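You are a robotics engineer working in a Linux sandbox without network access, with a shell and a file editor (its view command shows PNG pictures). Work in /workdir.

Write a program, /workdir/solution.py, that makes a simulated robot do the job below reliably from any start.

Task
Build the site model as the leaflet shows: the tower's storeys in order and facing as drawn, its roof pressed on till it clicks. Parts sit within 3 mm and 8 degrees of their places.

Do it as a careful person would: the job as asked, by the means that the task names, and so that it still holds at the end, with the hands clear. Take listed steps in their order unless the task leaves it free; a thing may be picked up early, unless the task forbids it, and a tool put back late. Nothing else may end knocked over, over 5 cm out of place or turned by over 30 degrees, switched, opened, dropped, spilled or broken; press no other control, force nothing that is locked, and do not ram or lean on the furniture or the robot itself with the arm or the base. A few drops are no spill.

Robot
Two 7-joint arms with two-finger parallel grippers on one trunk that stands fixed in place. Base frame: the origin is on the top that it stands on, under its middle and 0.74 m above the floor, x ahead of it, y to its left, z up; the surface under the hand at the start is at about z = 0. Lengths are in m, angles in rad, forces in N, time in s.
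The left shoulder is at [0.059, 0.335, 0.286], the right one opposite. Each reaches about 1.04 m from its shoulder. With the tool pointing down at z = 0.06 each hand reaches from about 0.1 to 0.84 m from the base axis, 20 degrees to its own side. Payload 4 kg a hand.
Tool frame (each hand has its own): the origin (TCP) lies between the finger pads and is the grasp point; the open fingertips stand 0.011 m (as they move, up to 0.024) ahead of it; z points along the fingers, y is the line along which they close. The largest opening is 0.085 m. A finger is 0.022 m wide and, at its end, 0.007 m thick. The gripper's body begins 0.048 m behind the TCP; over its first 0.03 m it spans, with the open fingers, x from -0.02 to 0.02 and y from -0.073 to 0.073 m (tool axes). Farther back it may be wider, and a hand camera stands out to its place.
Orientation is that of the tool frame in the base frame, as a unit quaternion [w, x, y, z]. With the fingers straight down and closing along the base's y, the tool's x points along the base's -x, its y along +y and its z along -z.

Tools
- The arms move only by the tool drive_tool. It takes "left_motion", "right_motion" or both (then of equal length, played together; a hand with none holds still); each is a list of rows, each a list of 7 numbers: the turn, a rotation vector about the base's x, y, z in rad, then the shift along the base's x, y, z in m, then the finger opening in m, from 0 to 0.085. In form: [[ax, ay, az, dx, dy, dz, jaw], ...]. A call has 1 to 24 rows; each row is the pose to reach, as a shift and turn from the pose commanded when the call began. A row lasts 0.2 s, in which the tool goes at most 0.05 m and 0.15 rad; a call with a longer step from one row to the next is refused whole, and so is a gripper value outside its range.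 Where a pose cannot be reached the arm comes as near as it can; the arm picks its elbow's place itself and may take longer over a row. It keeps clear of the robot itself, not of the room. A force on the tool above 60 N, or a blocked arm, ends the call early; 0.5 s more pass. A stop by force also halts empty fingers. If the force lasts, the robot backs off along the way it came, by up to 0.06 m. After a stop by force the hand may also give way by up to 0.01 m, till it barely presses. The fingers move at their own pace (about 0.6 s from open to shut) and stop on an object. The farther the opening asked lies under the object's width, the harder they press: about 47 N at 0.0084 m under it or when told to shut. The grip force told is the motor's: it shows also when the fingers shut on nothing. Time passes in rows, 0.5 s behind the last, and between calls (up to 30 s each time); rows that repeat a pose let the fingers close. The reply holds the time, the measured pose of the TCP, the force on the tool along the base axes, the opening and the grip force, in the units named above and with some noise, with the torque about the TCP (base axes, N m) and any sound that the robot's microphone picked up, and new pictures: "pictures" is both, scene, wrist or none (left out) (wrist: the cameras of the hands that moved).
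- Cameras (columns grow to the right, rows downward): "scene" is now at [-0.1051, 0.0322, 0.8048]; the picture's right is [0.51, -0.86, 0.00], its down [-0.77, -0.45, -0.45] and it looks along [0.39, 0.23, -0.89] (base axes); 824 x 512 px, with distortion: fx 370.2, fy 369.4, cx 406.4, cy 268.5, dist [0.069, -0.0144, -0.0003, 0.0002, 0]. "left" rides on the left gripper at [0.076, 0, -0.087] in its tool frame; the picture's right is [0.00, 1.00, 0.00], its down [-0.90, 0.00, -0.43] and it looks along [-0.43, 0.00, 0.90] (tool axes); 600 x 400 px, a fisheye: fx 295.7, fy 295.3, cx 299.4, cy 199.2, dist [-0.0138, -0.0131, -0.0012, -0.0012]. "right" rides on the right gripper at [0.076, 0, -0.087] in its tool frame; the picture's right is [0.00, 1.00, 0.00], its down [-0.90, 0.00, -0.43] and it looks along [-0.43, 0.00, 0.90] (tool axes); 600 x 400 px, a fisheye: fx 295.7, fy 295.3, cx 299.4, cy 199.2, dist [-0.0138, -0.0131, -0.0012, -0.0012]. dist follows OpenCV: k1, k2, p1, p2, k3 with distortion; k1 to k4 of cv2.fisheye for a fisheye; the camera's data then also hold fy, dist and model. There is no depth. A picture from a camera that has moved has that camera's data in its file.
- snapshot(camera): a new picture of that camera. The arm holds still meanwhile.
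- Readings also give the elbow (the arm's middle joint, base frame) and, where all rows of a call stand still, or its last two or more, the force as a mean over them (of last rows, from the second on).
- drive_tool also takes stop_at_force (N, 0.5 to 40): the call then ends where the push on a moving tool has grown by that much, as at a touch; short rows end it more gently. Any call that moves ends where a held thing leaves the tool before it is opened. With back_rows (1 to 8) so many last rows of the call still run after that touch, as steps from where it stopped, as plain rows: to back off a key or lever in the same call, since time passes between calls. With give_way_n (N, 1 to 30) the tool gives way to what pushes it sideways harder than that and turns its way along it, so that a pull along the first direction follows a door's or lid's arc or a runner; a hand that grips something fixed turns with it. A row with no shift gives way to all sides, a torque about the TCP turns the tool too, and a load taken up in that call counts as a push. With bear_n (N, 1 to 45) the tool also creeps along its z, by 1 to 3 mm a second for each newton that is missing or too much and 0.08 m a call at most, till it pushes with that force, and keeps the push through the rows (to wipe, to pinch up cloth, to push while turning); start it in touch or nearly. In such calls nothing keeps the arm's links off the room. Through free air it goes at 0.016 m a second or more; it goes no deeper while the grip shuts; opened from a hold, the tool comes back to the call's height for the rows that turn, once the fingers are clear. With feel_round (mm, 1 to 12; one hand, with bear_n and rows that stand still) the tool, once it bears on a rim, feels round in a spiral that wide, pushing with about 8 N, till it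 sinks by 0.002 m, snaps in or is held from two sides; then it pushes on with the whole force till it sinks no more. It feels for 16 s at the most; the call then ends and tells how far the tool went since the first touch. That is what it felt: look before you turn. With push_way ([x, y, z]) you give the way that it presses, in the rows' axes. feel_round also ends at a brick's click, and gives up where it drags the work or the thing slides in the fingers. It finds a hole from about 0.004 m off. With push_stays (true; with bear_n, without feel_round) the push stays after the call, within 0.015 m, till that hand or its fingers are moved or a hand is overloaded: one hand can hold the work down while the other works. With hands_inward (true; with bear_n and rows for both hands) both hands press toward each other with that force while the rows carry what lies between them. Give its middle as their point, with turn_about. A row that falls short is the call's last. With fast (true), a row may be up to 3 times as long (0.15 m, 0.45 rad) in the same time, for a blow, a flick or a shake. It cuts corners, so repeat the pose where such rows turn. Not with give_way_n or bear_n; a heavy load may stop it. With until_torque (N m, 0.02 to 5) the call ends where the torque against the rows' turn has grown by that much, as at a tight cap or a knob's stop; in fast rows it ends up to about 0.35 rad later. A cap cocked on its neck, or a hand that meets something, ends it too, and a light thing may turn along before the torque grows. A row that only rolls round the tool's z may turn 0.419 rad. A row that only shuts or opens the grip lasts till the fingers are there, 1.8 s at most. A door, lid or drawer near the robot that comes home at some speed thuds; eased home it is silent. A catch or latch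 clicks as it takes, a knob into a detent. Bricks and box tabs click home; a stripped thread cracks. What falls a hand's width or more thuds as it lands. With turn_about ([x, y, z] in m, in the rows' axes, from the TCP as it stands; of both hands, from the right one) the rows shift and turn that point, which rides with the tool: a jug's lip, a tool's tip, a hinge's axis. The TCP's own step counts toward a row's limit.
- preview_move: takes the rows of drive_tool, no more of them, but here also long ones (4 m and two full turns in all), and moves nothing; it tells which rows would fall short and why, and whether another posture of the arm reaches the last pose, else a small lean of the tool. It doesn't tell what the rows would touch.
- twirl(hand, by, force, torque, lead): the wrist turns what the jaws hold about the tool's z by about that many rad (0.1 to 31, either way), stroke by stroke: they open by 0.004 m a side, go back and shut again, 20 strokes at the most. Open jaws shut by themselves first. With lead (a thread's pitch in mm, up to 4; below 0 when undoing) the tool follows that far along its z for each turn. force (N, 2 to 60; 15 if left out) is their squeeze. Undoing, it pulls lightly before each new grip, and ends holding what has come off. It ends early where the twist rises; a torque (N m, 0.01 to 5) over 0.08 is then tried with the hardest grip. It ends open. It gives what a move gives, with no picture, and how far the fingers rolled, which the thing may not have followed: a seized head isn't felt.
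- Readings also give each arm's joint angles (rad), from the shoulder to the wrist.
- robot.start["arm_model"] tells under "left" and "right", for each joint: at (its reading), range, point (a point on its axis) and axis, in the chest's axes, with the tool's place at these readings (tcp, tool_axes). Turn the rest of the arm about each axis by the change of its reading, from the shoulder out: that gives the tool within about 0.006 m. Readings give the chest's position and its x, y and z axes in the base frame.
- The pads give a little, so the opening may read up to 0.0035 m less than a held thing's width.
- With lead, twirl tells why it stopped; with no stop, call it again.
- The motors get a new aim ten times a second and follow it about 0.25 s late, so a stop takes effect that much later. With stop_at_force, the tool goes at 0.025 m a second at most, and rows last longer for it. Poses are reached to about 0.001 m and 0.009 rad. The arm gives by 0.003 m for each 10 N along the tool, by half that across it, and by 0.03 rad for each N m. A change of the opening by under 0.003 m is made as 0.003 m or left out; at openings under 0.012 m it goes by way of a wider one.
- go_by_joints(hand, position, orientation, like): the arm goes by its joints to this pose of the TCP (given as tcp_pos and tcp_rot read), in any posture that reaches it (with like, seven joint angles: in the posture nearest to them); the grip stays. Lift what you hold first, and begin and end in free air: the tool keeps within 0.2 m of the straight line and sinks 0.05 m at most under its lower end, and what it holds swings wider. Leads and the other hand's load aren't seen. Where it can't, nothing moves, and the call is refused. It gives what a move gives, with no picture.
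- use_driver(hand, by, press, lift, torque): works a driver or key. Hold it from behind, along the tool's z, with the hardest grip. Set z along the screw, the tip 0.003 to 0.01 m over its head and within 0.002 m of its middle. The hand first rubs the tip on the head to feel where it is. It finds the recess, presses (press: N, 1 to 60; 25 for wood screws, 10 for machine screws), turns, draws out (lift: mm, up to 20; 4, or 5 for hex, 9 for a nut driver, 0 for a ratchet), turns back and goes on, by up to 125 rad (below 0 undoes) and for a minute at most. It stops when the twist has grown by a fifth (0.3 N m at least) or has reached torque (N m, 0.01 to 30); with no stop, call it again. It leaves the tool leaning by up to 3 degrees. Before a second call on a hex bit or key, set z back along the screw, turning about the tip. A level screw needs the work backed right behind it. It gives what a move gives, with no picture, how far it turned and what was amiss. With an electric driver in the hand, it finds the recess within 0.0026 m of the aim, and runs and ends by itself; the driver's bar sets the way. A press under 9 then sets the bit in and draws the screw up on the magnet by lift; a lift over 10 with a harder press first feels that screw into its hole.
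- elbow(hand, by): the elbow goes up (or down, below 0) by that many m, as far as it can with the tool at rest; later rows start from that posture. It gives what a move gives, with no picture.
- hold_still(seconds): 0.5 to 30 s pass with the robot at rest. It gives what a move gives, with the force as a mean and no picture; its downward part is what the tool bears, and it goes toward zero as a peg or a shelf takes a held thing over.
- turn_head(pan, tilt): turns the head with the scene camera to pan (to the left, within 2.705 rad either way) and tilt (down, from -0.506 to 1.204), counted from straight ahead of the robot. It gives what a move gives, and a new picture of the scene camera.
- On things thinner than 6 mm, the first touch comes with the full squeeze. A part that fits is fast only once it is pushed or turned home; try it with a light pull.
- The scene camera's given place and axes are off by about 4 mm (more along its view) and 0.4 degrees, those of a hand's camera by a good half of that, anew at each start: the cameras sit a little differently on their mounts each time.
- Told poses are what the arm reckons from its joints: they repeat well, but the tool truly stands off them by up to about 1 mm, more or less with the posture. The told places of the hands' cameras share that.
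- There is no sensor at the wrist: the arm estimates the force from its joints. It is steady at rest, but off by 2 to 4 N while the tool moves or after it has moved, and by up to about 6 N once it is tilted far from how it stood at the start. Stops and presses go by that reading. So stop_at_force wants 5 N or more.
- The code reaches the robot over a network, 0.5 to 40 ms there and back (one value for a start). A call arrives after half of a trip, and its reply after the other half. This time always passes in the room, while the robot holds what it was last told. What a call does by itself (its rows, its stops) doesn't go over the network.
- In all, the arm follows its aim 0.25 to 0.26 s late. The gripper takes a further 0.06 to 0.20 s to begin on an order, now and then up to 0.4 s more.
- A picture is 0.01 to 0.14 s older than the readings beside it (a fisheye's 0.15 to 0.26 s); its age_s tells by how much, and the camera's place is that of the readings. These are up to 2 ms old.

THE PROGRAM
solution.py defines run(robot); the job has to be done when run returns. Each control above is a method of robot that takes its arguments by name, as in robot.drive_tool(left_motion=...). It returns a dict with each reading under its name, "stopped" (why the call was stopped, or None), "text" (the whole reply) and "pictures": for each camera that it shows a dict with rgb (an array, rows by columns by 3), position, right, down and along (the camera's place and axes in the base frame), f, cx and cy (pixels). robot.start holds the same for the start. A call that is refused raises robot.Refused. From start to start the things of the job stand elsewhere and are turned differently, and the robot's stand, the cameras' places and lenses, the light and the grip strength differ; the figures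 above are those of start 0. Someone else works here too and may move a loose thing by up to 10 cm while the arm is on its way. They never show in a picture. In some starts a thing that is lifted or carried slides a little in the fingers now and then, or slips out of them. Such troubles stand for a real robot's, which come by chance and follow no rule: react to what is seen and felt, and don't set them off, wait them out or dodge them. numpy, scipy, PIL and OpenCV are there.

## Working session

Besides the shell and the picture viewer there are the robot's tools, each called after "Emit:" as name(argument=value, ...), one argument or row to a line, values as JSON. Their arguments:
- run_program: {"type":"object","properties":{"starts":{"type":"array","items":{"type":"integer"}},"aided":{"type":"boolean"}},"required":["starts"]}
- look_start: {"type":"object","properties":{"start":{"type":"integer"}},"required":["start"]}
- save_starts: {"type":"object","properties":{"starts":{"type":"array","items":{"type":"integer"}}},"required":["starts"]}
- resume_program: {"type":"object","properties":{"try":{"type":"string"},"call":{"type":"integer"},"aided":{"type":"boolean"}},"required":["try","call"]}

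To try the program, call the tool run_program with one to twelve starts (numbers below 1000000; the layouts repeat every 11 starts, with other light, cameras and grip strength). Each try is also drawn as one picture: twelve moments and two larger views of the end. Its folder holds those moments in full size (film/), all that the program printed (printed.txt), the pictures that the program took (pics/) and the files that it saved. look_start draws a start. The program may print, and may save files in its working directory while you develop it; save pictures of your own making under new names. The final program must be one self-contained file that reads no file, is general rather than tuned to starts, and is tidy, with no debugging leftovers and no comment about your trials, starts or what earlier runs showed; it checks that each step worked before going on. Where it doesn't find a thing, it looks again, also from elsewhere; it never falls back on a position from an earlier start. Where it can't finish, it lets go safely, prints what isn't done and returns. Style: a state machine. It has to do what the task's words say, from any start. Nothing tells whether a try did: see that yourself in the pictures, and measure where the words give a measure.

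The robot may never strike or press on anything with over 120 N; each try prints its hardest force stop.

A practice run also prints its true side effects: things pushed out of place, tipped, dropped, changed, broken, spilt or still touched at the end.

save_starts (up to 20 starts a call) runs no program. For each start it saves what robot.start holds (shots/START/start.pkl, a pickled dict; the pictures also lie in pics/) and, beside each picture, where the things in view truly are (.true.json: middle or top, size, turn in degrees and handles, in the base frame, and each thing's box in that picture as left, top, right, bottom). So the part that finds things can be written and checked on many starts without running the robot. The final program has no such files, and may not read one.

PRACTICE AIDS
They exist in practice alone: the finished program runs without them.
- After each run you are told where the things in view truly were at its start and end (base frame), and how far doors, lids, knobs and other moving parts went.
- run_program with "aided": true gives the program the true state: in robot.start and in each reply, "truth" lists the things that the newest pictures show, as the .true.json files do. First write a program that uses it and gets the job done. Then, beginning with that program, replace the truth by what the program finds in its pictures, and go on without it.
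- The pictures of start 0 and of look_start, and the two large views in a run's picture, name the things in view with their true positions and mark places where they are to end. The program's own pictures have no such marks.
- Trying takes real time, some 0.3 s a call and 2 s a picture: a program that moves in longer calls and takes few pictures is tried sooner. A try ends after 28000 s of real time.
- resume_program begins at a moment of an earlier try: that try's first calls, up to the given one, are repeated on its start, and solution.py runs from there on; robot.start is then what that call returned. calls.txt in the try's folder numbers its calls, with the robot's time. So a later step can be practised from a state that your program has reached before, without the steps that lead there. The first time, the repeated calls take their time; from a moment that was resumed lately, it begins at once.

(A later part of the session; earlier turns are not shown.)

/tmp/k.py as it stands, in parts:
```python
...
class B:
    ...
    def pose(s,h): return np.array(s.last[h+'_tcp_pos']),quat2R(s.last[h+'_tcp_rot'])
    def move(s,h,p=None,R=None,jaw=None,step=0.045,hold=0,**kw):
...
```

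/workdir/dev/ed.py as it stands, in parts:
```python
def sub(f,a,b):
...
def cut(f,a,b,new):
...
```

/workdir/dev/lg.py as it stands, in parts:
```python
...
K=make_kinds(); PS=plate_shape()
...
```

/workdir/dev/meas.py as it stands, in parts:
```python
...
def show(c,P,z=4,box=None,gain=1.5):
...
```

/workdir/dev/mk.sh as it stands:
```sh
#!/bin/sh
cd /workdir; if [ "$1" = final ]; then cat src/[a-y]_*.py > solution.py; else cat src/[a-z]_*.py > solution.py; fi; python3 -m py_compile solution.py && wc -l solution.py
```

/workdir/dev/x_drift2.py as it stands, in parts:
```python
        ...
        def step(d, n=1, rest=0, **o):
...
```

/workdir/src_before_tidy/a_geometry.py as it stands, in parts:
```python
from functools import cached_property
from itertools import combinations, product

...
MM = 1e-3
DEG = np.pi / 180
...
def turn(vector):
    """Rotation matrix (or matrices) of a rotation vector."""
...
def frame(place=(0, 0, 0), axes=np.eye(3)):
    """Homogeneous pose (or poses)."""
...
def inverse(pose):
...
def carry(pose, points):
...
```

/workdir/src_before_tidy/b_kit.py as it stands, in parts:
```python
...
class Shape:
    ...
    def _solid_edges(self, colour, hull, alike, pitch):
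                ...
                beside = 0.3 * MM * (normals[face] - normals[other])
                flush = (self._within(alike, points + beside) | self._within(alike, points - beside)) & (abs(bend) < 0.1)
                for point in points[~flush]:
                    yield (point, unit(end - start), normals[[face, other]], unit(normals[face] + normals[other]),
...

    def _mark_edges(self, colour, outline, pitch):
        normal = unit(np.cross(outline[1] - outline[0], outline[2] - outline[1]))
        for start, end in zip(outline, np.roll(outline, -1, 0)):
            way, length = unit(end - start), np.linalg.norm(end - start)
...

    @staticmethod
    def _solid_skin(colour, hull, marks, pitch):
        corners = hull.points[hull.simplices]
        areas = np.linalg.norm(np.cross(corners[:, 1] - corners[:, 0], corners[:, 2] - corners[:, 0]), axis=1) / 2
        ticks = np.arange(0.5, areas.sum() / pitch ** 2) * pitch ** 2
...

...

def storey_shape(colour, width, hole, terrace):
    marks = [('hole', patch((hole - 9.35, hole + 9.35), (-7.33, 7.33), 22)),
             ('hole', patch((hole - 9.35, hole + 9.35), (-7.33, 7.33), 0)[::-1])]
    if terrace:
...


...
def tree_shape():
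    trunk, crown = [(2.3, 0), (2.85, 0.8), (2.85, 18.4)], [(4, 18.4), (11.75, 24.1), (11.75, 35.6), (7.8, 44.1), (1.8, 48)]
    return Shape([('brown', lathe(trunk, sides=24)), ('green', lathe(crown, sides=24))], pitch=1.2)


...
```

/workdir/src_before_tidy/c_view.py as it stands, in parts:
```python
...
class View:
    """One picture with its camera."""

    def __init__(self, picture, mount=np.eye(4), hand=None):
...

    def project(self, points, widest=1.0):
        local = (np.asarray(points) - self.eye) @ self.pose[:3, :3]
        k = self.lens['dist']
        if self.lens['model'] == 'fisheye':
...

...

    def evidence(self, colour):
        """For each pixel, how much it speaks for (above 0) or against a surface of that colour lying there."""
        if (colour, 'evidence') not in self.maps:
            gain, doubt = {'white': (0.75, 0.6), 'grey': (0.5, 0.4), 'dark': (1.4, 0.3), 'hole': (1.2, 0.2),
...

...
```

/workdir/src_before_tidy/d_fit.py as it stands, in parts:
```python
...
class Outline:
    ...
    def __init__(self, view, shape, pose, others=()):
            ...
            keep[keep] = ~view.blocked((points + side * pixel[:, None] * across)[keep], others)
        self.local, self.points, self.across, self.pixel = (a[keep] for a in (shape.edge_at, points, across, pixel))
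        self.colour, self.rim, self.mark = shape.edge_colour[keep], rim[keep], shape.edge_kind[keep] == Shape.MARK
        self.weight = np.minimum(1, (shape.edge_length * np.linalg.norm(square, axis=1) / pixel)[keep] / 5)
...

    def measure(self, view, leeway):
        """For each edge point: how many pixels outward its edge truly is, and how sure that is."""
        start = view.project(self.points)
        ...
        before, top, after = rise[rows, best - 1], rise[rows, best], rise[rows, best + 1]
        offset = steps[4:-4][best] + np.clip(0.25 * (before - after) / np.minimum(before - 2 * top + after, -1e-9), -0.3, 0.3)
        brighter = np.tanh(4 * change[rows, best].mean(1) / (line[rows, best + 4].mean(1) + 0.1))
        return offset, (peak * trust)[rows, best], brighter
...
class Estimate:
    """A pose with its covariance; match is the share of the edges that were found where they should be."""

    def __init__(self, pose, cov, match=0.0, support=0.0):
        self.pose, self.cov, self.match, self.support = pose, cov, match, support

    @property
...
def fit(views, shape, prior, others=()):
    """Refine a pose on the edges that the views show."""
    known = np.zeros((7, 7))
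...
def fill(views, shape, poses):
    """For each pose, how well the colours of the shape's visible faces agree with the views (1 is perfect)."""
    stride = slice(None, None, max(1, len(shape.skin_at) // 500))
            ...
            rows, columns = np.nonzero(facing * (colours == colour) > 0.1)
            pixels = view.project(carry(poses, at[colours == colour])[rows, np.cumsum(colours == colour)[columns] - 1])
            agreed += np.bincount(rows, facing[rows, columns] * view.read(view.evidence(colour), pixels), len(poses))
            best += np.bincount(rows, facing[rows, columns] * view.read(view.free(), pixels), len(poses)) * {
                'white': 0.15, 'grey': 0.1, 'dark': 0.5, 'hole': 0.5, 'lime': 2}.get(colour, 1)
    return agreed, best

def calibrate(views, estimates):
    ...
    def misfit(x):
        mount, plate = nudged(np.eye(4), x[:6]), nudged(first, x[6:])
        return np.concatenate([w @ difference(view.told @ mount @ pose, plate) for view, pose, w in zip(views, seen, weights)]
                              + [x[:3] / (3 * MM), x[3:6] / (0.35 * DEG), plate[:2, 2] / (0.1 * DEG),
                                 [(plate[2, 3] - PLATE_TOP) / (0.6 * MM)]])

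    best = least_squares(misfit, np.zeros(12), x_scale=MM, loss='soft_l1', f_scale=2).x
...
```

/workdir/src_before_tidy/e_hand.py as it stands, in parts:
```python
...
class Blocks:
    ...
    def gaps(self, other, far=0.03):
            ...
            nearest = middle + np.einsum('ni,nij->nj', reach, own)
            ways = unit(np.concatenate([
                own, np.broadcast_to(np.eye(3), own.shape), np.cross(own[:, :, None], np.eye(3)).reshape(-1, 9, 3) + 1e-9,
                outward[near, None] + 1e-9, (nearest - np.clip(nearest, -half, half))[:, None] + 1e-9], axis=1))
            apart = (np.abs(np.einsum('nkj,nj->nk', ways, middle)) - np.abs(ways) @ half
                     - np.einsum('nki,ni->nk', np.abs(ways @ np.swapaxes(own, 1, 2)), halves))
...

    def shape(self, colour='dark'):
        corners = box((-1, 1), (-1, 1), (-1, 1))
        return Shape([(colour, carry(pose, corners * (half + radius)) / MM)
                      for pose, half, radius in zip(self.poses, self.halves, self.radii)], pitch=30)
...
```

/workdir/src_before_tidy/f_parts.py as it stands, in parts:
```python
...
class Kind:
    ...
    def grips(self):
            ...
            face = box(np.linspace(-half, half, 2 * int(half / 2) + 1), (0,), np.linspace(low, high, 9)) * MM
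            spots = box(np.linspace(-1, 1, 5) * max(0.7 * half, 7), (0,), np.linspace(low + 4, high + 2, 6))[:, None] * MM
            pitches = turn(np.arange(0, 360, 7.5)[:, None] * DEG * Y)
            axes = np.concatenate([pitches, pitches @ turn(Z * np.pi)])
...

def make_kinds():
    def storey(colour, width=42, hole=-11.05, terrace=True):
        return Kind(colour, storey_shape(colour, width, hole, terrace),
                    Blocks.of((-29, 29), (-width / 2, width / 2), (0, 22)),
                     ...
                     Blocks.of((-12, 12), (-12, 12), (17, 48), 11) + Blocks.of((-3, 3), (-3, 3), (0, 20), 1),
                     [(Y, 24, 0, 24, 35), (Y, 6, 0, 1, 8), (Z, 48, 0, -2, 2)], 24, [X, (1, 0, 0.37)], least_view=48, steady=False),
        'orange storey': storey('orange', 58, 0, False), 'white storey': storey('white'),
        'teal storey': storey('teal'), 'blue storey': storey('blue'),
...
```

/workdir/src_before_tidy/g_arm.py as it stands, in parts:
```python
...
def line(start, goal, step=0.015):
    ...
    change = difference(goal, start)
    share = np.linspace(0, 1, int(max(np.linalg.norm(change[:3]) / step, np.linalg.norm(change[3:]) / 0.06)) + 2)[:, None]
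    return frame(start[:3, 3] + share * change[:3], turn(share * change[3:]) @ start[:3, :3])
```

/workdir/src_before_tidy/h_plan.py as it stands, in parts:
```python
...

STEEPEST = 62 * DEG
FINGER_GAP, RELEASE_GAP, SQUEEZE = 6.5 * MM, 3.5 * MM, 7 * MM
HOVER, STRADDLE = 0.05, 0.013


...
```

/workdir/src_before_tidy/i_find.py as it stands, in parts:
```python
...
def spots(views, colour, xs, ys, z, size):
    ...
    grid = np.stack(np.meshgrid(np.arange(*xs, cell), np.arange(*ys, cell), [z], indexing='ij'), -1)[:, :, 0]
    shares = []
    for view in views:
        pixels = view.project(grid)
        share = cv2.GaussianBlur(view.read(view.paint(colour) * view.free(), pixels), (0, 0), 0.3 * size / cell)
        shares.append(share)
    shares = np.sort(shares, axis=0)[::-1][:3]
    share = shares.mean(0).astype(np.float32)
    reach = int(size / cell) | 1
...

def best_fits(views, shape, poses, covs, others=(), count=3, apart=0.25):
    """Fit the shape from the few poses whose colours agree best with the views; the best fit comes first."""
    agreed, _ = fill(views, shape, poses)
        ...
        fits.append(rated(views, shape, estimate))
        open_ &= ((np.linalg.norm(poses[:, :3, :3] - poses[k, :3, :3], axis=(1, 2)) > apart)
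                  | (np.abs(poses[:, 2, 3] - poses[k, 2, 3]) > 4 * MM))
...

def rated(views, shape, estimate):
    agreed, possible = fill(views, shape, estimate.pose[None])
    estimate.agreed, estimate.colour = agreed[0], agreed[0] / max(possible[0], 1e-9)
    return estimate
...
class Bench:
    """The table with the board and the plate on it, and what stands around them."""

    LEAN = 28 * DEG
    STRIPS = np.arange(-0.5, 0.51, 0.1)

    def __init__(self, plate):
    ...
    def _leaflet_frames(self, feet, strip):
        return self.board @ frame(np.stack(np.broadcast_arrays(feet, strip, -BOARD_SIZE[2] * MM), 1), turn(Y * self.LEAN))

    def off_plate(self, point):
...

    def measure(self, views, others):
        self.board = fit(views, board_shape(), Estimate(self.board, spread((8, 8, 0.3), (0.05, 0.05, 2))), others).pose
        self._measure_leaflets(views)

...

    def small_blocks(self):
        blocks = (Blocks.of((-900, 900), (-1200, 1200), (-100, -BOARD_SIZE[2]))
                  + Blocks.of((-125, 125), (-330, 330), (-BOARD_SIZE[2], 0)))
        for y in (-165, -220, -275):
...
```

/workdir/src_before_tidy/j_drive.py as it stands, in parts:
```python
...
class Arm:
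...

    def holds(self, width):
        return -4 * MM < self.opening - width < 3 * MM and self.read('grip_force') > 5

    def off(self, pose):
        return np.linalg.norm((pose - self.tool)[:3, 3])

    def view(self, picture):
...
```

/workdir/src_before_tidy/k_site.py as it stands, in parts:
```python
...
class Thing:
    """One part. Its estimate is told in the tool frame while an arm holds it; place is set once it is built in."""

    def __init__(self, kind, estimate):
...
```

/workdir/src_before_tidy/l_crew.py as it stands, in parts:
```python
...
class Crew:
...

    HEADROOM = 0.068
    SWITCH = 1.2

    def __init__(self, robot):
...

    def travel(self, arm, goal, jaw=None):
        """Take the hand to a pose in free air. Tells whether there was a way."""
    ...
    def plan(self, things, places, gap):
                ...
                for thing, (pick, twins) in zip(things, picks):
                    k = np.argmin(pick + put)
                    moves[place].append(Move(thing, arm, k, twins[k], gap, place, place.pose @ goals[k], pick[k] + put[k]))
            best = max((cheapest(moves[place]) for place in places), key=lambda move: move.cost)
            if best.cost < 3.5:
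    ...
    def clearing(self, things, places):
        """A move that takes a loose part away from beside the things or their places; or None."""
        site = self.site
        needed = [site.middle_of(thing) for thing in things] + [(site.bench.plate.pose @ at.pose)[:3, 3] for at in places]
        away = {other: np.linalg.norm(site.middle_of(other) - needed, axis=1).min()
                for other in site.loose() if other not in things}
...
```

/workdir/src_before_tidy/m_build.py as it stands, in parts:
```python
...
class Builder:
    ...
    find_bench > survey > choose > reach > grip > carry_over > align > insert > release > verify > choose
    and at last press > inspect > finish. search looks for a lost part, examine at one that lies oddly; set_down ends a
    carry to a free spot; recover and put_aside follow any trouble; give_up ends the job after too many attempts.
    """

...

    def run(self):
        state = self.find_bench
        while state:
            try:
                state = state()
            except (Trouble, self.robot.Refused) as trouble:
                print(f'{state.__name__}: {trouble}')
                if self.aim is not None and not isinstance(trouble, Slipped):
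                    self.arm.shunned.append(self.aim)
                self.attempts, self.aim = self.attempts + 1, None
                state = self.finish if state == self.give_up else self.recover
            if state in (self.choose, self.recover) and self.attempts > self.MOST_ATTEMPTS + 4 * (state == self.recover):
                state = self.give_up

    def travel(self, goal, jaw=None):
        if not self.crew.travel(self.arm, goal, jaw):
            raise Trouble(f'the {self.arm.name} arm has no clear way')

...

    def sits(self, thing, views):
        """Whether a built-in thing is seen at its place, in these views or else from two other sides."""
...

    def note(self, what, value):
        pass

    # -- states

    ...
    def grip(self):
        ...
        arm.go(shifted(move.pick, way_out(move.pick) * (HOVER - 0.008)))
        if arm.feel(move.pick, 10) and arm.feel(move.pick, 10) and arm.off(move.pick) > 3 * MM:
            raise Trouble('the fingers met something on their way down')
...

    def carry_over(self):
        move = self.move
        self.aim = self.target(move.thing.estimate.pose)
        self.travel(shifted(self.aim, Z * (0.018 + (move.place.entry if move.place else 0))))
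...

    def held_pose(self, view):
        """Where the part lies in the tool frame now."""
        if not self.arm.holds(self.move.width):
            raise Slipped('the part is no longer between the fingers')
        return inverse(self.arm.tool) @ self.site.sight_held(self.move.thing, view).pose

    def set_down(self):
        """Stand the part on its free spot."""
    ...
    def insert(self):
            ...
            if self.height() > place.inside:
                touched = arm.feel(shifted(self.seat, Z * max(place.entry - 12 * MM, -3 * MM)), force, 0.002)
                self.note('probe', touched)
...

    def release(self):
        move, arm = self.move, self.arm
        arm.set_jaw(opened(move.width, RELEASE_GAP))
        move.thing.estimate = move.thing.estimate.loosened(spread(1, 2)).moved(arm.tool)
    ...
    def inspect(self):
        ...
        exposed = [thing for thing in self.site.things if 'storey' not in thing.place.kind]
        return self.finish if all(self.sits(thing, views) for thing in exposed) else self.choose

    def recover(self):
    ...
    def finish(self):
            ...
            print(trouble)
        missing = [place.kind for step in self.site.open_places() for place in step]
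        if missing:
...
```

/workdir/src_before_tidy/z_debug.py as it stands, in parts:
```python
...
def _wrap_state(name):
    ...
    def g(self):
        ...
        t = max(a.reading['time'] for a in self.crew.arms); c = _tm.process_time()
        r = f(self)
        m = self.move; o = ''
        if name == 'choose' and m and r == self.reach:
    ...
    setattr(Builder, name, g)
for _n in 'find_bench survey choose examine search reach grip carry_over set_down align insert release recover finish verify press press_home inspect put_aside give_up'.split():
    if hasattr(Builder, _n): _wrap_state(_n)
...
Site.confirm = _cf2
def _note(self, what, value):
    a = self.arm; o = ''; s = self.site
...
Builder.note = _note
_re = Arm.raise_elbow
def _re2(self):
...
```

```bash
cd /workdir && cat > /tmp/e.py <<'E'
exec(open('/workdir/dev/ed.py').read())
sub('a_geometry.py',"from functools import cached_property\n",'''"""Build the site model as its leaflet shows: hall, dome, bridge, trees, the tower's five storeys, and the roof.

The parts and the plate are found by fitting their shapes to the pictures of the hands' cameras. For each part a grip
is chosen that serves both where it lies and at its place; failing that, it is set down on the way and taken anew.
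It is aimed over its seat by pictures that show both, lowered by touch, and looked at once more after it is let go.
The job itself is the state machine Builder, at the end of the file. Lengths are in m unless mm are named.
"""

from functools import cached_property
''')
sub('b_kit.py',"""                flush = (self._within(alike, points + beside) | self._within(alike, points - beside)) & (abs(bend) < 0.1)
                for point in points[~flush]:""","""                flush = self._within(alike, points + beside) | self._within(alike, points - beside)
                for point in points[~flush | (abs(bend) >= 0.1)]:""")
sub('b_kit.py',"""    trunk, crown = [(2.3, 0), (2.85, 0.8), (2.85, 18.4)], [(4, 18.4), (11.75, 24.1), (11.75, 35.6), (7.8, 44.1), (1.8, 48)]
""","""    trunk = [(2.3, 0), (2.85, 0.8), (2.85, 18.4)]
    crown = [(4, 18.4), (11.75, 24.1), (11.75, 35.6), (7.8, 44.1), (1.8, 48)]
""")
sub('b_kit.py',"""    def _mark_edges(self, colour, outline, pitch):
""","""    def _mark_edges(self, colour, outline, pitch):
        \"\"\"Points on the outline of a mark, clear of its corners.\"\"\"
""")
sub('b_kit.py',"""    def _solid_skin(colour, hull, marks, pitch):
""","""    def _solid_skin(colour, hull, marks, pitch):
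        \"\"\"Points spread evenly over the solid's faces, each with its normal and colour.\"\"\"
""")
sub('b_kit.py',"""def storey_shape(colour, width, hole, terrace):
""","""def storey_shape(colour, width, hole, terrace):
    \"\"\"A storey with two rows of windows; its hole for the tower's core lies that far along x, off the terrace.\"\"\"
""")
sub('c_view.py',"""    def project(self, points, widest=1.0):
""","""    def project(self, points, widest=1.0):
        \"\"\"The pixels at which points appear; far outside the picture for those that the lens does not take in.\"\"\"
""")
sub('c_view.py','''    """One picture with its camera."""
''','''    """One picture with its camera; mount is how the camera truly sits, against the pose that it tells."""
''')
sub('c_view.py','''    def evidence(self, colour):
        """For each pixel, how much it speaks for (above 0) or against a surface of that colour lying there."""
''','''    def evidence(self, colour):
        """For each pixel, how much it speaks for (above 0) or against a surface of that colour lying there."""
''')
sub('d_fit.py',"""        self.local, self.points, self.across, self.pixel = (a[keep] for a in (shape.edge_at, points, across, pixel))
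""","""        self.points, self.across, self.pixel = points[keep], across[keep], pixel[keep]
""")
sub('d_fit.py',"""        offset = steps[4:-4][best] + np.clip(0.25 * (before - after) / np.minimum(before - 2 * top + after, -1e-9), -0.3, 0.3)
""","""        vertex = 0.25 * (before - after) / np.minimum(before - 2 * top + after, -1e-9)
        offset = steps[4:-4][best] + np.clip(vertex, -0.3, 0.3)
""")
sub('d_fit.py','''        """For each edge point: how many pixels outward its edge truly is, and how sure that is."""''',
 '''        """For each edge point: how many pixels outward its edge truly is, how sure that is, which side is lighter."""''')
sub('d_fit.py','''    """A pose with its covariance; match is the share of the edges that were found where they should be."""

    def __init__(self, pose, cov, match=0.0, support=0.0):
        self.pose, self.cov, self.match, self.support = pose, cov, match, support
''','''    """A pose with its covariance, and how well the pictures bear it out.

    support is how much edge was found where it should be, and match its share of all that should be seen.
    agreed and colour tell the same of the colours, once the estimate has been rated.
    """

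    def __init__(self, pose, cov, match=0.0, support=0.0):
        self.pose, self.cov, self.match, self.support = pose, cov, match, support
        self.agreed = self.colour = 0.0
''')
sub('d_fit.py','''    """Refine a pose on the edges that the views show."""''','''    """Refine a pose on the edges that the views show, allowing for light that bleeds over into darker areas."""''')
sub('d_fit.py','''    """For each pose, how well the colours of the shape's visible faces agree with the views (1 is perfect)."""''','''    """For each pose, how well the colours of the shape's visible faces agree with the views, and could at best."""''')
sub('d_fit.py',"""            pixels = view.project(carry(poses, at[colours == colour])[rows, np.cumsum(colours == colour)[columns] - 1])
            agreed += np.bincount(rows, facing[rows, columns] * view.read(view.evidence(colour), pixels), len(poses))
            best += np.bincount(rows, facing[rows, columns] * view.read(view.free(), pixels), len(poses)) * {
                'white': 0.15, 'grey': 0.1, 'dark': 0.5, 'hole': 0.5, 'lime': 2}.get(colour, 1)
""","""            pixels = view.project(carry(poses, at[colours == colour])[rows, np.cumsum(colours == colour)[columns] - 1])
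            worth = {'white': 0.15, 'grey': 0.1, 'dark': 0.5, 'hole': 0.5, 'lime': 2}.get(colour, 1)
            agreed += np.bincount(rows, facing[rows, columns] * view.read(view.evidence(colour), pixels), len(poses))
            best += worth * np.bincount(rows, facing[rows, columns] * view.read(view.free(), pixels), len(poses))
""")
sub('d_fit.py',"""        return np.concatenate([w @ difference(view.told @ mount @ pose, plate) for view, pose, w in zip(views, seen, weights)]
                              + [x[:3] / (3 * MM), x[3:6] / (0.35 * DEG), plate[:2, 2] / (0.1 * DEG),
                                 [(plate[2, 3] - PLATE_TOP) / (0.6 * MM)]])
""","""        errors = [w @ difference(view.told @ mount @ pose, plate) for view, pose, w in zip(views, seen, weights)]
        return np.concatenate([*errors, x[:3] / (3 * MM), x[3:6] / (0.35 * DEG), plate[:2, 2] / (0.1 * DEG),
                               [(plate[2, 3] - PLATE_TOP) / (0.6 * MM)]])
""")
sub('e_hand.py',"""            ways = unit(np.concatenate([
                own, np.broadcast_to(np.eye(3), own.shape), np.cross(own[:, :, None], np.eye(3)).reshape(-1, 9, 3) + 1e-9,
                outward[near, None] + 1e-9, (nearest - np.clip(nearest, -half, half))[:, None] + 1e-9], axis=1))
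""","""            ways = unit(1e-9 + np.concatenate([
                own, np.broadcast_to(np.eye(3), own.shape), np.cross(own[:, :, None], np.eye(3)).reshape(-1, 9, 3),
                outward[near, None], (nearest - np.clip(nearest, -half, half))[:, None]], axis=1))
""")
sub('e_hand.py',"""    def shape(self, colour='dark'):
        corners = box((-1, 1), (-1, 1), (-1, 1))
        return Shape([(colour, carry""","""    def shape(self):
        \"\"\"The blocks as a body that hides other things from a camera.\"\"\"
        corners = box((-1, 1), (-1, 1), (-1, 1))
        return Shape([('dark', carry""")
sub('f_parts.py',"""            spots = box(np.linspace(-1, 1, 5) * max(0.7 * half, 7), (0,), np.linspace(low + 4, high + 2, 6))[:, None] * MM
""","""            reach = max(0.7 * half, 7)
            spots = box(np.linspace(-reach, reach, 5), (0,), np.linspace(low + 4, high + 2, 6))[:, None] * MM
""")
sub('f_parts.py',"""(Z, 48, 0, -2, 2)], 24, [X, (1, 0, 0.37)], least_view=48, steady=False),""","""(Z, 48, 0, -2, 2)], 24, [X, (1, 0, 0.37)],
                     least_view=48, steady=False),""")
sub('f_parts.py',"""def make_kinds():
""","""def make_kinds():
    \"\"\"The kit's kinds of parts, by name.\"\"\"
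""")
sub('g_arm.py',"""    share = np.linspace(0, 1, int(max(np.linalg.norm(change[:3]) / step, np.linalg.norm(change[3:]) / 0.06)) + 2)[:, None]
""","""    count = int(max(np.linalg.norm(change[:3]) / step, np.linalg.norm(change[3:]) / 0.06)) + 2
    share = np.linspace(0, 1, count)[:, None]
""")
sub('i_find.py',"""        return self.board @ frame(np.stack(np.broadcast_arrays(feet, strip, -BOARD_SIZE[2] * MM), 1), turn(Y * self.LEAN))
""","""        places = np.stack(np.broadcast_arrays(feet, strip, -BOARD_SIZE[2] * MM), 1)
        return self.board @ frame(places, turn(Y * self.LEAN))
""")
sub('i_find.py',"""    shares = []
    for view in views:
        pixels = view.project(grid)
        share = cv2.GaussianBlur(view.read(view.paint(colour) * view.free(), pixels), (0, 0), 0.3 * size / cell)
        shares.append(share)
    shares = np.sort(shares, axis=0)[::-1][:3]
""","""    shares = [view.read(view.paint(colour) * view.free(), view.project(grid)) for view in views]
    shares = np.sort([cv2.GaussianBlur(share, (0, 0), 0.3 * size / cell) for share in shares], axis=0)[::-1][:3]
""")
sub('i_find.py',"others=(), count=3, apart=0.25):","others, count):")
sub('i_find.py',"axis=(1, 2)) > apart)","axis=(1, 2)) > 0.25)")
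sub('i_find.py','''agree best with the views; the best fit comes first."""''','''agree best with the views and that are not alike."""''')
sub('i_find.py',"""def rated(views, shape, estimate):
""","""def rated(views, shape, estimate):
    \"\"\"The estimate, with how well its colours agree with the views.\"\"\"
""")
sub('i_find.py','''    """The table with the board and the plate on it, and what stands around them."""
''','''    """The table with the board and the plate on it, and what stands around them.

    The leaflets lean behind the board; feet tells for each strip of them how far off they stand.
    """
''')
sub('i_find.py',"""    def measure(self, views, others):
""","""    def measure(self, views, others):
        \"\"\"Find the board and the leaflets in the views.\"\"\"
""")
sub('i_find.py',"""    def small_blocks(self):
""","""    def small_blocks(self):
        \"\"\"First the table and the board, then what is fixed on the board, and the plate.\"\"\"
""")
sub('j_drive.py',"""    def holds(self, width):
""","""    def holds(self, width):
        \"\"\"Whether the fingers press on something of about that width.\"\"\"
""")
sub('j_drive.py',"""    def off(self, pose):
""","""    def off(self, pose):
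        \"\"\"How far the TCP is from a pose.\"\"\"
""")
sub('k_site.py','''    """One part. Its estimate is told in the tool frame while an arm holds it; place is set once it is built in."""
''','''    """One part; place is set once it is built in.

    While an arm holds it, its estimate is told in the tool frame, as is gripped, the pose in which it was taken.
    """
''')
sub('l_crew.py',"""                    k = np.argmin(pick + put)
                    moves[place].append(Move(thing, arm, k, twins[k], gap, place, place.pose @ goals[k], pick[k] + put[k]))
""","""                    total = pick + put
                    k = np.argmin(total)
                    moves[place].append(Move(thing, arm, k, twins[k], gap, place, place.pose @ goals[k], total[k]))
""")
sub('l_crew.py',"""        site = self.site
        needed = [site.middle_of(thing) for thing in things] + [(site.bench.plate.pose @ at.pose)[:3, 3] for at in places]
""","""        site, plate = self.site, self.site.bench.plate.pose
        needed = [site.middle_of(thing) for thing in things] + [(plate @ place.pose)[:3, 3] for place in places]
""")
sub('l_crew.py',"""    HEADROOM = 0.068
    SWITCH = 1.2
""","""    HEADROOM = 0.068  # the height over which a hand travels
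    SWITCH = 1.2  # what it costs to change arms
""")
sub('h_plan.py',"""STEEPEST = 62 * DEG
FINGER_GAP, RELEASE_GAP, SQUEEZE = 6.5 * MM, 3.5 * MM, 7 * MM
HOVER, STRADDLE = 0.05, 0.013
""","""STEEPEST = 62 * DEG  # the most that a hand leans
FINGER_GAP, RELEASE_GAP = 6.5 * MM, 3.5 * MM  # between each finger and the part, to take it and to let it go
SQUEEZE = 7 * MM  # how far under a part's width the fingers are told to close
HOVER = 0.05  # the height from which a part is approached
STRADDLE = 0.013  # the opening with which the fingertips pass the roof's mast
""")
# the state machine
sub('m_build.py',"""    and at last press > inspect > finish. search looks for a lost part, examine at one that lies oddly; set_down ends a
    carry to a free spot; recover and put_aside follow any trouble; give_up ends the job after too many attempts.
""","""    and at last press > inspect > retreat > report.
    search looks for a lost part, examine at one that lies oddly; set_down ends a carry to a free spot.
    recover and put_aside follow any trouble; give_up ends the job after too many attempts at one step.
""")
cut('m_build.py',"    def run(self):","    def travel(self",'''    def run(self):
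        """Go from state to state. Whatever fails in one, a state follows that gets the hand clear."""
        state, endings = self.find_bench, {self.give_up: self.retreat, self.retreat: self.report, self.report: None}
        while state:
            try:
                state = state()
            except Exception as trouble:
                print(f'{state.__name__}: {trouble}')
                if self.aim is not None and not isinstance(trouble, Slipped):
                    self.arm.shunned.append(self.aim)
                self.attempts, self.aim = self.attempts + 1, None
                state = endings.get(state, self.recover)
            limit = self.MOST_ATTEMPTS + 4 * (state == self.recover)
            if state in (self.choose, self.recover) and self.attempts > limit:
                state = self.give_up

''')
cut('m_build.py',"    def note(self","    # -- states","")
import re
s=open('/workdir/src/m_build.py').read()
s=re.sub(r"\n *self\.note\([^\n]*","",s).replace("touched = arm.feel","arm.feel")
open('/workdir/src/m_build.py','w').write(s)
cut('m_build.py',"    def held_pose(self","    def set_down","")
sub('m_build.py',"    def sits(self, thing, views):",'''    def held_pose(self, view):
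        """Where the part lies in the tool frame now."""
        if not self.arm.holds(self.move.width):
            raise Slipped('the part is no longer between the fingers')
        return inverse(self.arm.tool) @ self.site.sight_held(self.move.thing, view).pose

    def sits(self, thing, views):''')
sub('m_build.py',"""    def carry_over(self):
""","""    def carry_over(self):
        \"\"\"Take the part to just above its goal.\"\"\"
""")
sub('m_build.py',"""    def release(self):
""","""    def release(self):
        \"\"\"Let go of the part, and rise clear of it.\"\"\"
""")
sub('m_build.py',"return self.finish if all(","return self.retreat if all(")
cut('m_build.py',"        return self.finish\n","        missing = [",'''        return self.retreat

    def retreat(self):
        """Take the hand clear of the work."""
        if self.arm:
            self.crew.park(self.arm)
        return self.report

    def report(self):
        """Tell how the job stands."""
''')
# dev build
sub('z_debug.py',"recover finish verify","recover retreat report verify")
sub('z_debug.py',"        r = f(self)\n","""        try: r = f(self)
        except Exception as x:
            if not isinstance(x, Trouble): print(_tb.format_exc())
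            raise
""")
cut('z_debug.py',"def _note(self","_re = Arm.raise_elbow","""_fe = Arm.feel
def _fe2(self, goal, force, step=0.005):
    r = _fe(self, goal, force, step); b = _B[0]
    if b._state in ('insert', 'press', 'set_down'): print('    feel %d: %s %s F %s' % (force, r, _dd(self.tool, b.seat), self.read('contact_force')))
    return r
Arm.feel = _fe2
""")
E
python3 /tmp/e.py && python3 dev/lint.py && sed -n 1,75p src/m_build.py && grep -n "def insert" -A32 src/m_build.py && tail -45 src/m_build.py
```

```text
never read: ['_']
no docstring: ['bridge_shape', 'plate_shape', 'passable']


# ------------------------------------------------------------------ the job

def way_out(tool):
    """The way up along which open fingers pass the sides of what they straddle."""
    return unit(Z - tool[:3, 1] * tool[2, 1])


class Builder:
    """The state machine. Each state is a method that returns the next one; None ends the job.

    find_bench > survey > choose > reach > grip > carry_over > align > insert > release > verify > choose
    and at last press > inspect > retreat > report.
    search looks for a lost part, examine at one that lies oddly; set_down ends a carry to a free spot.
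    recover and put_aside follow any trouble; give_up ends the job after too many attempts at one step.
    """

    MOST_ATTEMPTS = 16
    LAG = 1.2 * MM  # of a part's foot behind the tool, while it is dragged over a rim

    def __init__(self, robot):
        self.robot, self.crew = robot, Crew(robot)
        self.site = self.crew.site
        self.move = self.aim = self.seat = self.origin = None
        self.attempts = self.blocks = self.most_built = self.presses = 0
        self.clicked = False

    @property
    def arm(self):
        return self.crew.arm

    def run(self):
        """Go from state to state. Whatever fails in one, a state follows that gets the hand clear."""
        state, endings = self.find_bench, {self.give_up: self.retreat, self.retreat: self.report, self.report: None}
        while state:
            try:
                state = state()
            except Exception as trouble:
                print(f'{state.__name__}: {trouble}')
                if self.aim is not None and not isinstance(trouble, Slipped):
                    self.arm.shunned.append(self.aim)
                self.attempts, self.aim = self.attempts + 1, None
                state = endings.get(state, self.recover)
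            limit = self.MOST_ATTEMPTS + 4 * (state == self.recover)
            if state in (self.choose, self.recover) and self.attempts > limit:
                state = self.give_up

    def travel(self, goal, jaw=None):
        if not self.crew.travel(self.arm, goal, jaw):
            raise Trouble(f'the {self.arm.name} arm has no clear way')

    def target(self, held, plate=None):
        """The tool pose that takes the part, which lies at held in the tool frame, to its goal."""
        move = self.move
        goal = (plate or self.site.bench.plate).pose @ move.goal if move.place else move.goal
        return goal @ inverse(held)

    def height(self):
        """How far the held part is above its seat."""
        return self.arm.tool[2, 3] - self.seat[2, 3]

    def held_pose(self, view):
        """Where the part lies in the tool frame now."""
        if not self.arm.holds(self.move.width):
            raise Slipped('the part is no longer between the fingers')
        return inverse(self.arm.tool) @ self.site.sight_held(self.move.thing, view).pose

    def sits(self, thing, views):
        """Whether a built-in thing is seen at its place, in these views or else from two other sides."""
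        for bearing in (1.0, -1.0, None):
            if any(self.site.in_place(thing, view) for view in views):
                return True
            if bearing:
                views = self.crew.look_at(self.site.middle_of(thing), 0.24, bearing, 0.4) or views
241:    def insert(self):
242-        """Lower the part into its seat. If it catches on the rim, aim anew; from the second time, feel round first."""
243-        arm, place = self.arm, self.move.place
244-        for force in (6, 8):
245-            if self.height() > place.inside:
246-                arm.feel(shifted(self.seat, Z * max(place.entry - 12 * MM, -3 * MM)), force, 0.002)
247-        if self.height() > place.inside and self.blocks:
248-            arm.play([arm.tool], bear_n=8, feel_round=min(1 + self.blocks, 4), push_way=[0, 0, -1])
249-            astray = (arm.tool - self.seat)[:3, 3] * (1, 1, 0)
250-            if self.height() < place.inside:
251-                self.seat = shifted(self.seat, unit(astray) * max(np.linalg.norm(astray) - self.LAG, 0))
252-                arm.feel(shifted(self.seat, Z * self.height()), 8)
253-        if self.height() > place.inside:
254-            self.blocks += 1
255-            arm.rise(place.entry + 4 * MM - self.height())
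256-            if self.blocks > 4:
257-                raise Trouble('the part does not go into its seat')
258-            return self.align
259-        for force in (8, 12, 16):
260-            if self.height() > place.proud + 1.5 * MM:
261-                arm.feel(shifted(self.seat, -Z * 4 * MM), force)
262-        return self.release
263-
264-    def release(self):
265-        """Let go of the part, and rise clear of it."""
266-        move, arm = self.move, self.arm
267-        arm.set_jaw(opened(move.width, RELEASE_GAP))
268-        move.thing.estimate = move.thing.estimate.loosened(spread(1, 2)).moved(arm.tool)
269-        move.thing.holder, move.thing.place, arm.held, self.aim = None, move.place, None, None
270-        if move.place and move.place.proud:
271-            self.clicked, self.presses = arm.snapped, 0
272-        arm.go(shifted(arm.tool, Z * max(0.045, move.place.entry + 0.012 if move.place else 0)), 0.012)
273-        return self.verify
            site.review(view)
        return self.choose

    def put_aside(self):
        """Set the held part down on a free spot, or else back where it was, to take it anew."""
        arm, move = self.arm, self.move
        if move.place and self.seat is not None and np.linalg.norm((arm.tool - self.seat)[:2, 3]) < 0.01:
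            arm.rise(move.place.entry + 0.018 - self.height())
        stages, grip = self.crew.stages(move.thing, (28, 90)), inverse(move.thing.estimate.pose)
        costs = holding_costs(self.crew.room(arm), stages, grip[None], np.array([move.width]), RELEASE_GAP)[:, 0]
        best = np.argsort(costs + 8 * np.sqrt(np.abs(1 - stages[:, 2, 2])))[:3]
        for goal in (*stages[best[np.isfinite(costs[best])]], self.origin):
            if self.crew.route(arm, shifted(goal @ grip, Z * 0.018), arm.jaw):
                move.place, move.goal, self.blocks = None, goal, 0
                return self.carry_over
        return self.give_up

    def give_up(self):
        """Lower what is held till it rests, and let go."""
        arm = self.arm
        if arm and arm.held:
            arm.feel(shifted(arm.tool, -Z * arm.tool[2, 3]), 6)
            arm.set_jaw(opened(self.move.width, RELEASE_GAP))
            self.site.things.remove(arm.held)
            arm.held = None
            arm.rise(HOVER)
        return self.retreat

    def retreat(self):
        """Take the hand clear of the work."""
        if self.arm:
            self.crew.park(self.arm)
        return self.report

    def report(self):
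        """Tell how the job stands."""
        missing = [place.kind for step in self.site.open_places() for place in step]
        if missing:
            print('Not done: ' + ', '.join(missing))
        else:
            print('The model is built.' if self.clicked else 'Not done: the roof is on, but it did not click.')


def run(robot):
    Builder(robot).run()
```

```bash
cd /workdir && sed -i 's/^_SLIPS = .*/_SLIPS = 0.3/' src/z_debug.py && sh dev/mk.sh && python3 - <<'E'
exec(open('/workdir/dev/lg.py').read())
import importlib.util
old={}
exec(''.join(open(f).read() for f in sorted(glob.glob('/workdir/src_before_tidy/[a-y]_*.py'))),old)
K0=old['make_kinds']()
for n in K:
    a,b=K[n],K0[n]
    print(n,a.shape.edge_at.shape==b.shape.edge_at.shape,len(a.grips[0]),len(b.grips[0]),np.abs(a.grips[0]-b.grips[0]).max() if len(a.grips[0])==len(b.grips[0]) else '')
E
```

```text
2234 solution.py
hall True 4900 4900 3.469446951953614e-18
dome True 2880 2880 0.0
bridge True 4656 4656 0.0
tree True 6752 6752 0.0
orange storey True 5748 5748 3.469446951953614e-18
white storey True 6198 6198 3.469446951953614e-18
teal storey True 6198 6198 3.469446951953614e-18
blue storey True 6198 6198 3.469446951953614e-18
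roof True 5032 5032 3.469446951953614e-18
```

Emit:
run_program(
  starts=[154,155,157,159,161,163],
  aided=true,
)

```text
start 154: the program ran to its end; ended at 812 s after 454 calls; force stops 0; side effects: none; picture: runs/027_start154/film.png
truly, at the start (base frame, m): orange storey block middle [0.454, 0.495, 0.018], turned -25.0 degrees; white storey block middle [0.038, 0.484, 0.011], turned 36.0 degrees; teal storey block middle [0.14, 0.466, 0.011], turned -33.0 degrees; white storey block middle [0.292, 0.484, 0.019], turned 8.0 degrees; blue storey block middle [0.358, 0.645, 0.017], turned -61.0 degrees; market hall middle [0.419, 0.177, 0.027], turned 14.0 degrees; planetarium dome middle [0.181, -0.014, 0.026], turned -174.0 degrees; foot bridge middle [0.414, 0.329, 0.017], turned -85.0 degrees; model tree middle [0.218, 0.095, 0.032], turned -82.0 degrees; model tree middle [0.111, 0.169, 0.024], turned 159.0 degrees; model tree middle [0.158, 0.088, 0.024], turned 121.0 degrees; tower roof middle [0.229, 0.621, 0.025], turned 172.0 degrees; control board leaflet middle [0.622, 0.525, 0.133], turned -90.0 degrees; site model leaflet middle [0.602, 0.044, 0.133], turned -88.0 degrees; site plate middle [0.286, 0.3, 0.077], turned -90.0 degrees; model kit board middle [0.323, 0.3, 0.009], turned -90.0 degrees
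truly, at the end (base frame, m): orange storey block middle [0.308, 0.357, 0.04], turned -90.0 degrees; white storey block middle [0.309, 0.346, 0.106], turned -90.0 degrees; teal storey block middle [0.309, 0.368, 0.084], turned 90.0 degrees; white storey block middle [0.308, 0.346, 0.062], turned -90.0 degrees; blue storey block middle [0.308, 0.368, 0.128], turned 90.0 degrees; market hall middle [0.332, 0.234, 0.048], turned -89.0 degrees; planetarium dome middle [0.243, 0.215, 0.05], turned 150.0 degrees; foot bridge middle [0.241, 0.296, 0.048], turned -90.0 degrees; model tree middle [0.23, 0.401, 0.053], turned 113.0 degrees; model tree middle [0.281, 0.26, 0.053], turned -171.0 degrees; model tree middle [0.23, 0.359, 0.053], turned -84.0 degrees; tower roof middle [0.308, 0.357, 0.157], turned 90.0 degrees
The model is built.

start 155: the program ran to its end; ended at 707 s after 390 calls; force stops 0; side effects: none; picture: runs/027_start155/film.png
truly, at the start (base frame, m): orange storey block middle [0.446, 0.342, 0.019], turned 109.0 degrees; white storey block middle [0.191, 0.508, 0.018], turned -79.0 degrees; teal storey block middle [0.07, 0.437, 0.011], turned -29.0 degrees; white storey block middle [0.369, 0.511, 0.019], turned 45.0 degrees; blue storey block middle [0.273, 0.623, 0.019], turned 136.0 degrees; market hall middle [0.471, 0.235, 0.023], turned -12.0 degrees; planetarium dome middle [0.42, -0.044, 0.026], turned -154.0 degrees; foot bridge middle [0.457, 0.11, 0.015], turned -37.0 degrees; model tree middle [0.236, 0.034, 0.032], turned -139.0 degrees; model tree middle [0.115, 0.259, 0.024], turned 105.0 degrees; model tree middle [0.153, 0.178, 0.024], turned 4.0 degrees; tower roof middle [0.436, 0.639, 0.023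], turned 133.0 degrees; site model leaflet middle [0.622, 0.075, 0.133], turned -90.0 degrees; control board leaflet middle [0.622, 0.525, 0.133], turned -90.0 degrees; model kit board middle [0.323, 0.3, 0.009], turned -90.0 degrees; site plate middle [0.286, 0.3, 0.077], turned -90.0 degrees
truly, at the end (base frame, m): orange storey block middle [0.308, 0.358, 0.04], turned 90.0 degrees; white storey block middle [0.308, 0.346, 0.062], turned -90.0 degrees; teal storey block middle [0.308, 0.368, 0.084], turned 90.0 degrees; white storey block middle [0.308, 0.346, 0.106], turned -90.0 degrees; blue storey block middle [0.308, 0.368, 0.128], turned 90.0 degrees; market hall middle [0.332, 0.235, 0.048], turned 90.0 degrees; planetarium dome middle [0.243, 0.216, 0.05], turned 90.0 degrees; foot bridge middle [0.242, 0.296, 0.048], turned 90.0 degrees; model tree middle [0.23, 0.401, 0.053], turned 101.0 degrees; model tree middle [0.23, 0.358, 0.053], turned 61.0 degrees; model tree middle [0.282, 0.26, 0.053], turned 25.0 degrees; tower roof middle [0.308, 0.357, 0.157], turned 90.0 degrees
The model is built.

start 157: the program ran to its end; ended at 1030 s after 549 calls; force stops 0; side effects: none; picture: runs/027_start157/film.png
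truly, at the start (base frame, m): orange storey block middle [0.466, -0.235, 0.016], turned 94.0 degrees; white storey block middle [0.247, -0.12, 0.019], turned 61.0 degrees; teal storey block middle [0.073, -0.155, 0.011], turned 89.0 degrees; white storey block middle [0.477, -0.317, 0.011], turned 78.0 degrees; blue storey block middle [0.202, 0.038, 0.017], turned 79.0 degrees; market hall middle [0.459, -0.421, 0.025], turned -139.0 degrees; planetarium dome middle [0.182, -0.639, 0.025], turned -158.0 degrees; foot bridge middle [0.349, -0.497, 0.017], turned -74.0 degrees; model tree middle [0.074, -0.407, 0.024], turned 118.0 degrees; model tree middle [0.118, -0.218, 0.024], turned 131.0 degrees; model tree middle [0.248, -0.474, 0.032], turned 157.0 degrees; tower roof middle [0.421, -0.018, 0.025], turned -120.0 degrees; site model leaflet middle [0.624, -0.519, 0.133], turned -90.0 degrees; control board leaflet middle [0.622, -0.075, 0.133], turned -90.0 degrees; collect tray middle [0.508, -0.92, 0.03], turned -90.0 degrees; model kit board middle [0.323, -0.3, 0.009], turned -90.0 degrees
truly, at the end (base frame, m): orange storey block middle [0.308, -0.243, 0.04], turned -90.0 degrees; white storey block middle [0.308, -0.254, 0.062], turned -90.0 degrees; teal storey block middle [0.308, -0.232, 0.084], turned 90.0 degrees; white storey block middle [0.308, -0.254, 0.106], turned -90.0 degrees; blue storey block middle [0.308, -0.232, 0.128], turned 90.0 degrees; market hall middle [0.332, -0.366, 0.048], turned 90.0 degrees; planetarium dome middle [0.243, -0.385, 0.05], turned 150.0 degrees; foot bridge middle [0.241, -0.304, 0.048], turned 90.0 degrees; model tree middle [0.23, -0.2, 0.053], turned 151.0 degrees; model tree middle [0.281, -0.34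, 0.053], turned 167.0 degrees; model tree middle [0.231, -0.242, 0.053], turned 30.0 degrees; tower roof middle [0.308, -0.243, 0.157], turned -90.0 degrees
The model is built.

start 159: the program ran to its end; ended at 676 s after 313 calls; force stops 0; side effects: none; picture: runs/027_start159/film.png
truly, at the start (base frame, m): orange storey block middle [0.457, 0.38, 0.018], turned 124.0 degrees; white storey block middle [0.125, 0.468, 0.011], turned -71.0 degrees; teal storey block middle [0.264, 0.583, 0.019], turned -154.0 degrees; white storey block middle [0.342, 0.473, 0.019], turned -136.0 degrees; blue storey block middle [0.434, 0.538, 0.019], turned 44.0 degrees; market hall middle [0.417, 0.181, 0.027], turned -100.0 degrees; planetarium dome middle [0.254, -0.046, 0.026], turned -96.0 degrees; foot bridge middle [0.431, 0.085, 0.017], turned 126.0 degrees; model tree middle [0.233, 0.035, 0.032], turned 153.0 degrees; model tree middle [0.125, 0.259, 0.024], turned 124.0 degrees; model tree middle [0.166, 0.201, 0.024], turned -96.0 degrees; tower roof middle [0.38, 0.637, 0.024], turned 115.0 degrees; site model leaflet middle [0.585, 0.081, 0.133], turned -90.0 degrees; control board leaflet middle [0.622, 0.525, 0.133], turned -90.0 degrees; site plate middle [0.286, 0.3, 0.077], turned -90.0 degrees; model kit board middle [0.323, 0.3, 0.009], turned -90.0 degrees
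truly, at the end (base frame, m): orange storey block middle [0.457, 0.38, 0.018], turned 124.0 degrees; white storey block middle [0.125, 0.468, 0.011], turned -71.0 degrees; teal storey block middle [0.264, 0.583, 0.019], turned -154.0 degrees; white storey block middle [0.342, 0.473, 0.019], turned -136.0 degrees; blue storey block middle [0.434, 0.538, 0.019], turned 44.0 degrees; market hall middle [0.332, 0.234, 0.048], turned -90.0 degrees; planetarium dome middle [0.244, 0.216, 0.05], turned -153.0 degrees; foot bridge middle [0.241, 0.296, 0.048], turned 90.0 degrees; model tree middle [0.23, 0.401, 0.053], turned 104.0 degrees; model tree middle [0.23, 0.358, 0.053], turned 59.0 degrees; model tree middle [0.108, 0.299, 0.012], turned 125.0 degrees; tower roof middle [0.38, 0.637, 0.023], turned 115.0 degrees
Not done: tree, orange storey, white storey, teal storey, white storey, blue storey, roof

start 161: the program ran to its end; ended at 755 s after 441 calls; force stops 0; side effects: none; picture: runs/027_start161/film.png
truly, at the start (base frame, m): orange storey block middle [0.441, 0.32, 0.019], turned 178.0 degrees; white storey block middle [0.19, 0.561, 0.018], turned -122.0 degrees; teal storey block middle [0.216, 0.454, 0.019], turned 2.0 degrees; white storey block middle [0.299, 0.481, 0.019], turned -90.0 degrees; blue storey block middle [0.436, 0.569, 0.019], turned 111.0 degrees; market hall middle [0.455, 0.15, 0.025], turned -116.0 degrees; planetarium dome middle [0.426, 0.054, 0.029], turned -146.0 degrees; foot bridge middle [0.423, 0.239, 0.017], turned -111.0 degrees; model tree middle [0.124, 0.269, 0.024], turned -84.0 degrees; model tree middle [0.122, 0.155, 0.024], turned -6.0 degrees; model tree middle [0.038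, 0.204, 0.024], turned -57.0 degrees; tower roof middle [0.363, 0.625, 0.025], turned 25.0 degrees; control board leaflet middle [0.622, 0.525, 0.133], turned -90.0 degrees; site model leaflet middle [0.617, 0.083, 0.133], turned -89.0 degrees; drop off tray middle [0.508, 0.92, 0.03], turned -90.0 degrees
truly, at the end (base frame, m): orange storey block middle [0.308, 0.357, 0.04], turned 89.0 degrees; white storey block middle [0.308, 0.346, 0.106], turned -90.0 degrees; teal storey block middle [0.308, 0.368, 0.084], turned 89.0 degrees; white storey block middle [0.308, 0.346, 0.062], turned -90.0 degrees; blue storey block middle [0.308, 0.368, 0.128], turned 90.0 degrees; market hall middle [0.332, 0.234, 0.048], turned -90.0 degrees; planetarium dome middle [0.243, 0.215, 0.05], turned 150.0 degrees; foot bridge middle [0.241, 0.296, 0.048], turned -90.0 degrees; model tree middle [0.23, 0.358, 0.053], turned -128.0 degrees; model tree middle [0.23, 0.401, 0.053], turned 114.0 degrees; model tree middle [0.281, 0.259, 0.053], turned -30.0 degrees; tower roof middle [0.308, 0.357, 0.157], turned -90.0 degrees
The model is built.

start 163: the program ran to its end; ended at 539 s after 308 calls; force stops 0; side effects: none; picture: runs/027_start163/film.png
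truly, at the start (base frame, m): orange storey block middle [0.388, -0.082, 0.019], turned -73.0 degrees; white storey block middle [0.118, -0.213, 0.011], turned -83.0 degrees; teal storey block middle [0.227, -0.119, 0.019], turned -90.0 degrees; white storey block middle [0.466, -0.207, 0.016], turned -69.0 degrees; blue storey block middle [0.302, -0.039, 0.019], turned 173.0 degrees; market hall middle [0.359, -0.512, 0.027], turned 155.0 degrees; planetarium dome middle [0.285, -0.601, 0.029], turned -47.0 degrees; foot bridge middle [0.447, -0.405, 0.017], turned 98.0 degrees; model tree middle [0.117, -0.394, 0.024], turned -21.0 degrees; model tree middle [0.15, -0.323, 0.024], turned 111.0 degrees; model tree middle [0.269, -0.52, 0.032], turned 107.0 degrees; tower roof middle [0.401, 0.006, 0.025], turned 100.0 degrees; control board leaflet middle [0.622, -0.075, 0.133], turned -90.0 degrees; site model leaflet middle [0.615, -0.547, 0.133], turned -89.0 degrees; site plate middle [0.286, -0.3, 0.077], turned -90.0 degrees; model kit board middle [0.323, -0.3, 0.009], turned -90.0 degrees
truly, at the end (base frame, m): orange storey block middle [0.309, -0.244, 0.04], turned 90.0 degrees; white storey block middle [0.308, -0.254, 0.106], turned -90.0 degrees; teal storey block middle [0.308, -0.233, 0.084], turned 90.0 degrees; white storey block middle [0.309, -0.255, 0.062], turned -90.0 degrees; blue storey block middle [0.308, -0.232, 0.128], turned 90.0 degrees; market hall middle [0.332, -0.366, 0.048], turned -90.0 degrees; planetarium dome middle [0.242, -0.385, 0.05], turned -60.0 degrees; foot bridge middle [0.241, -0.304, 0.048], turned 90.0 degrees; model tree middle [0.231, -0.2, 0.053], turned 116.0 degrees; model tree middle [0.282, -0.341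, 0.053], turned -123.0 degrees; model tree middle [0.23, -0.243, 0.053], turned -175.0 degrees; tower roof middle [0.308, -0.243, 0.157], turned 90.0 degrees
The model is built.
```

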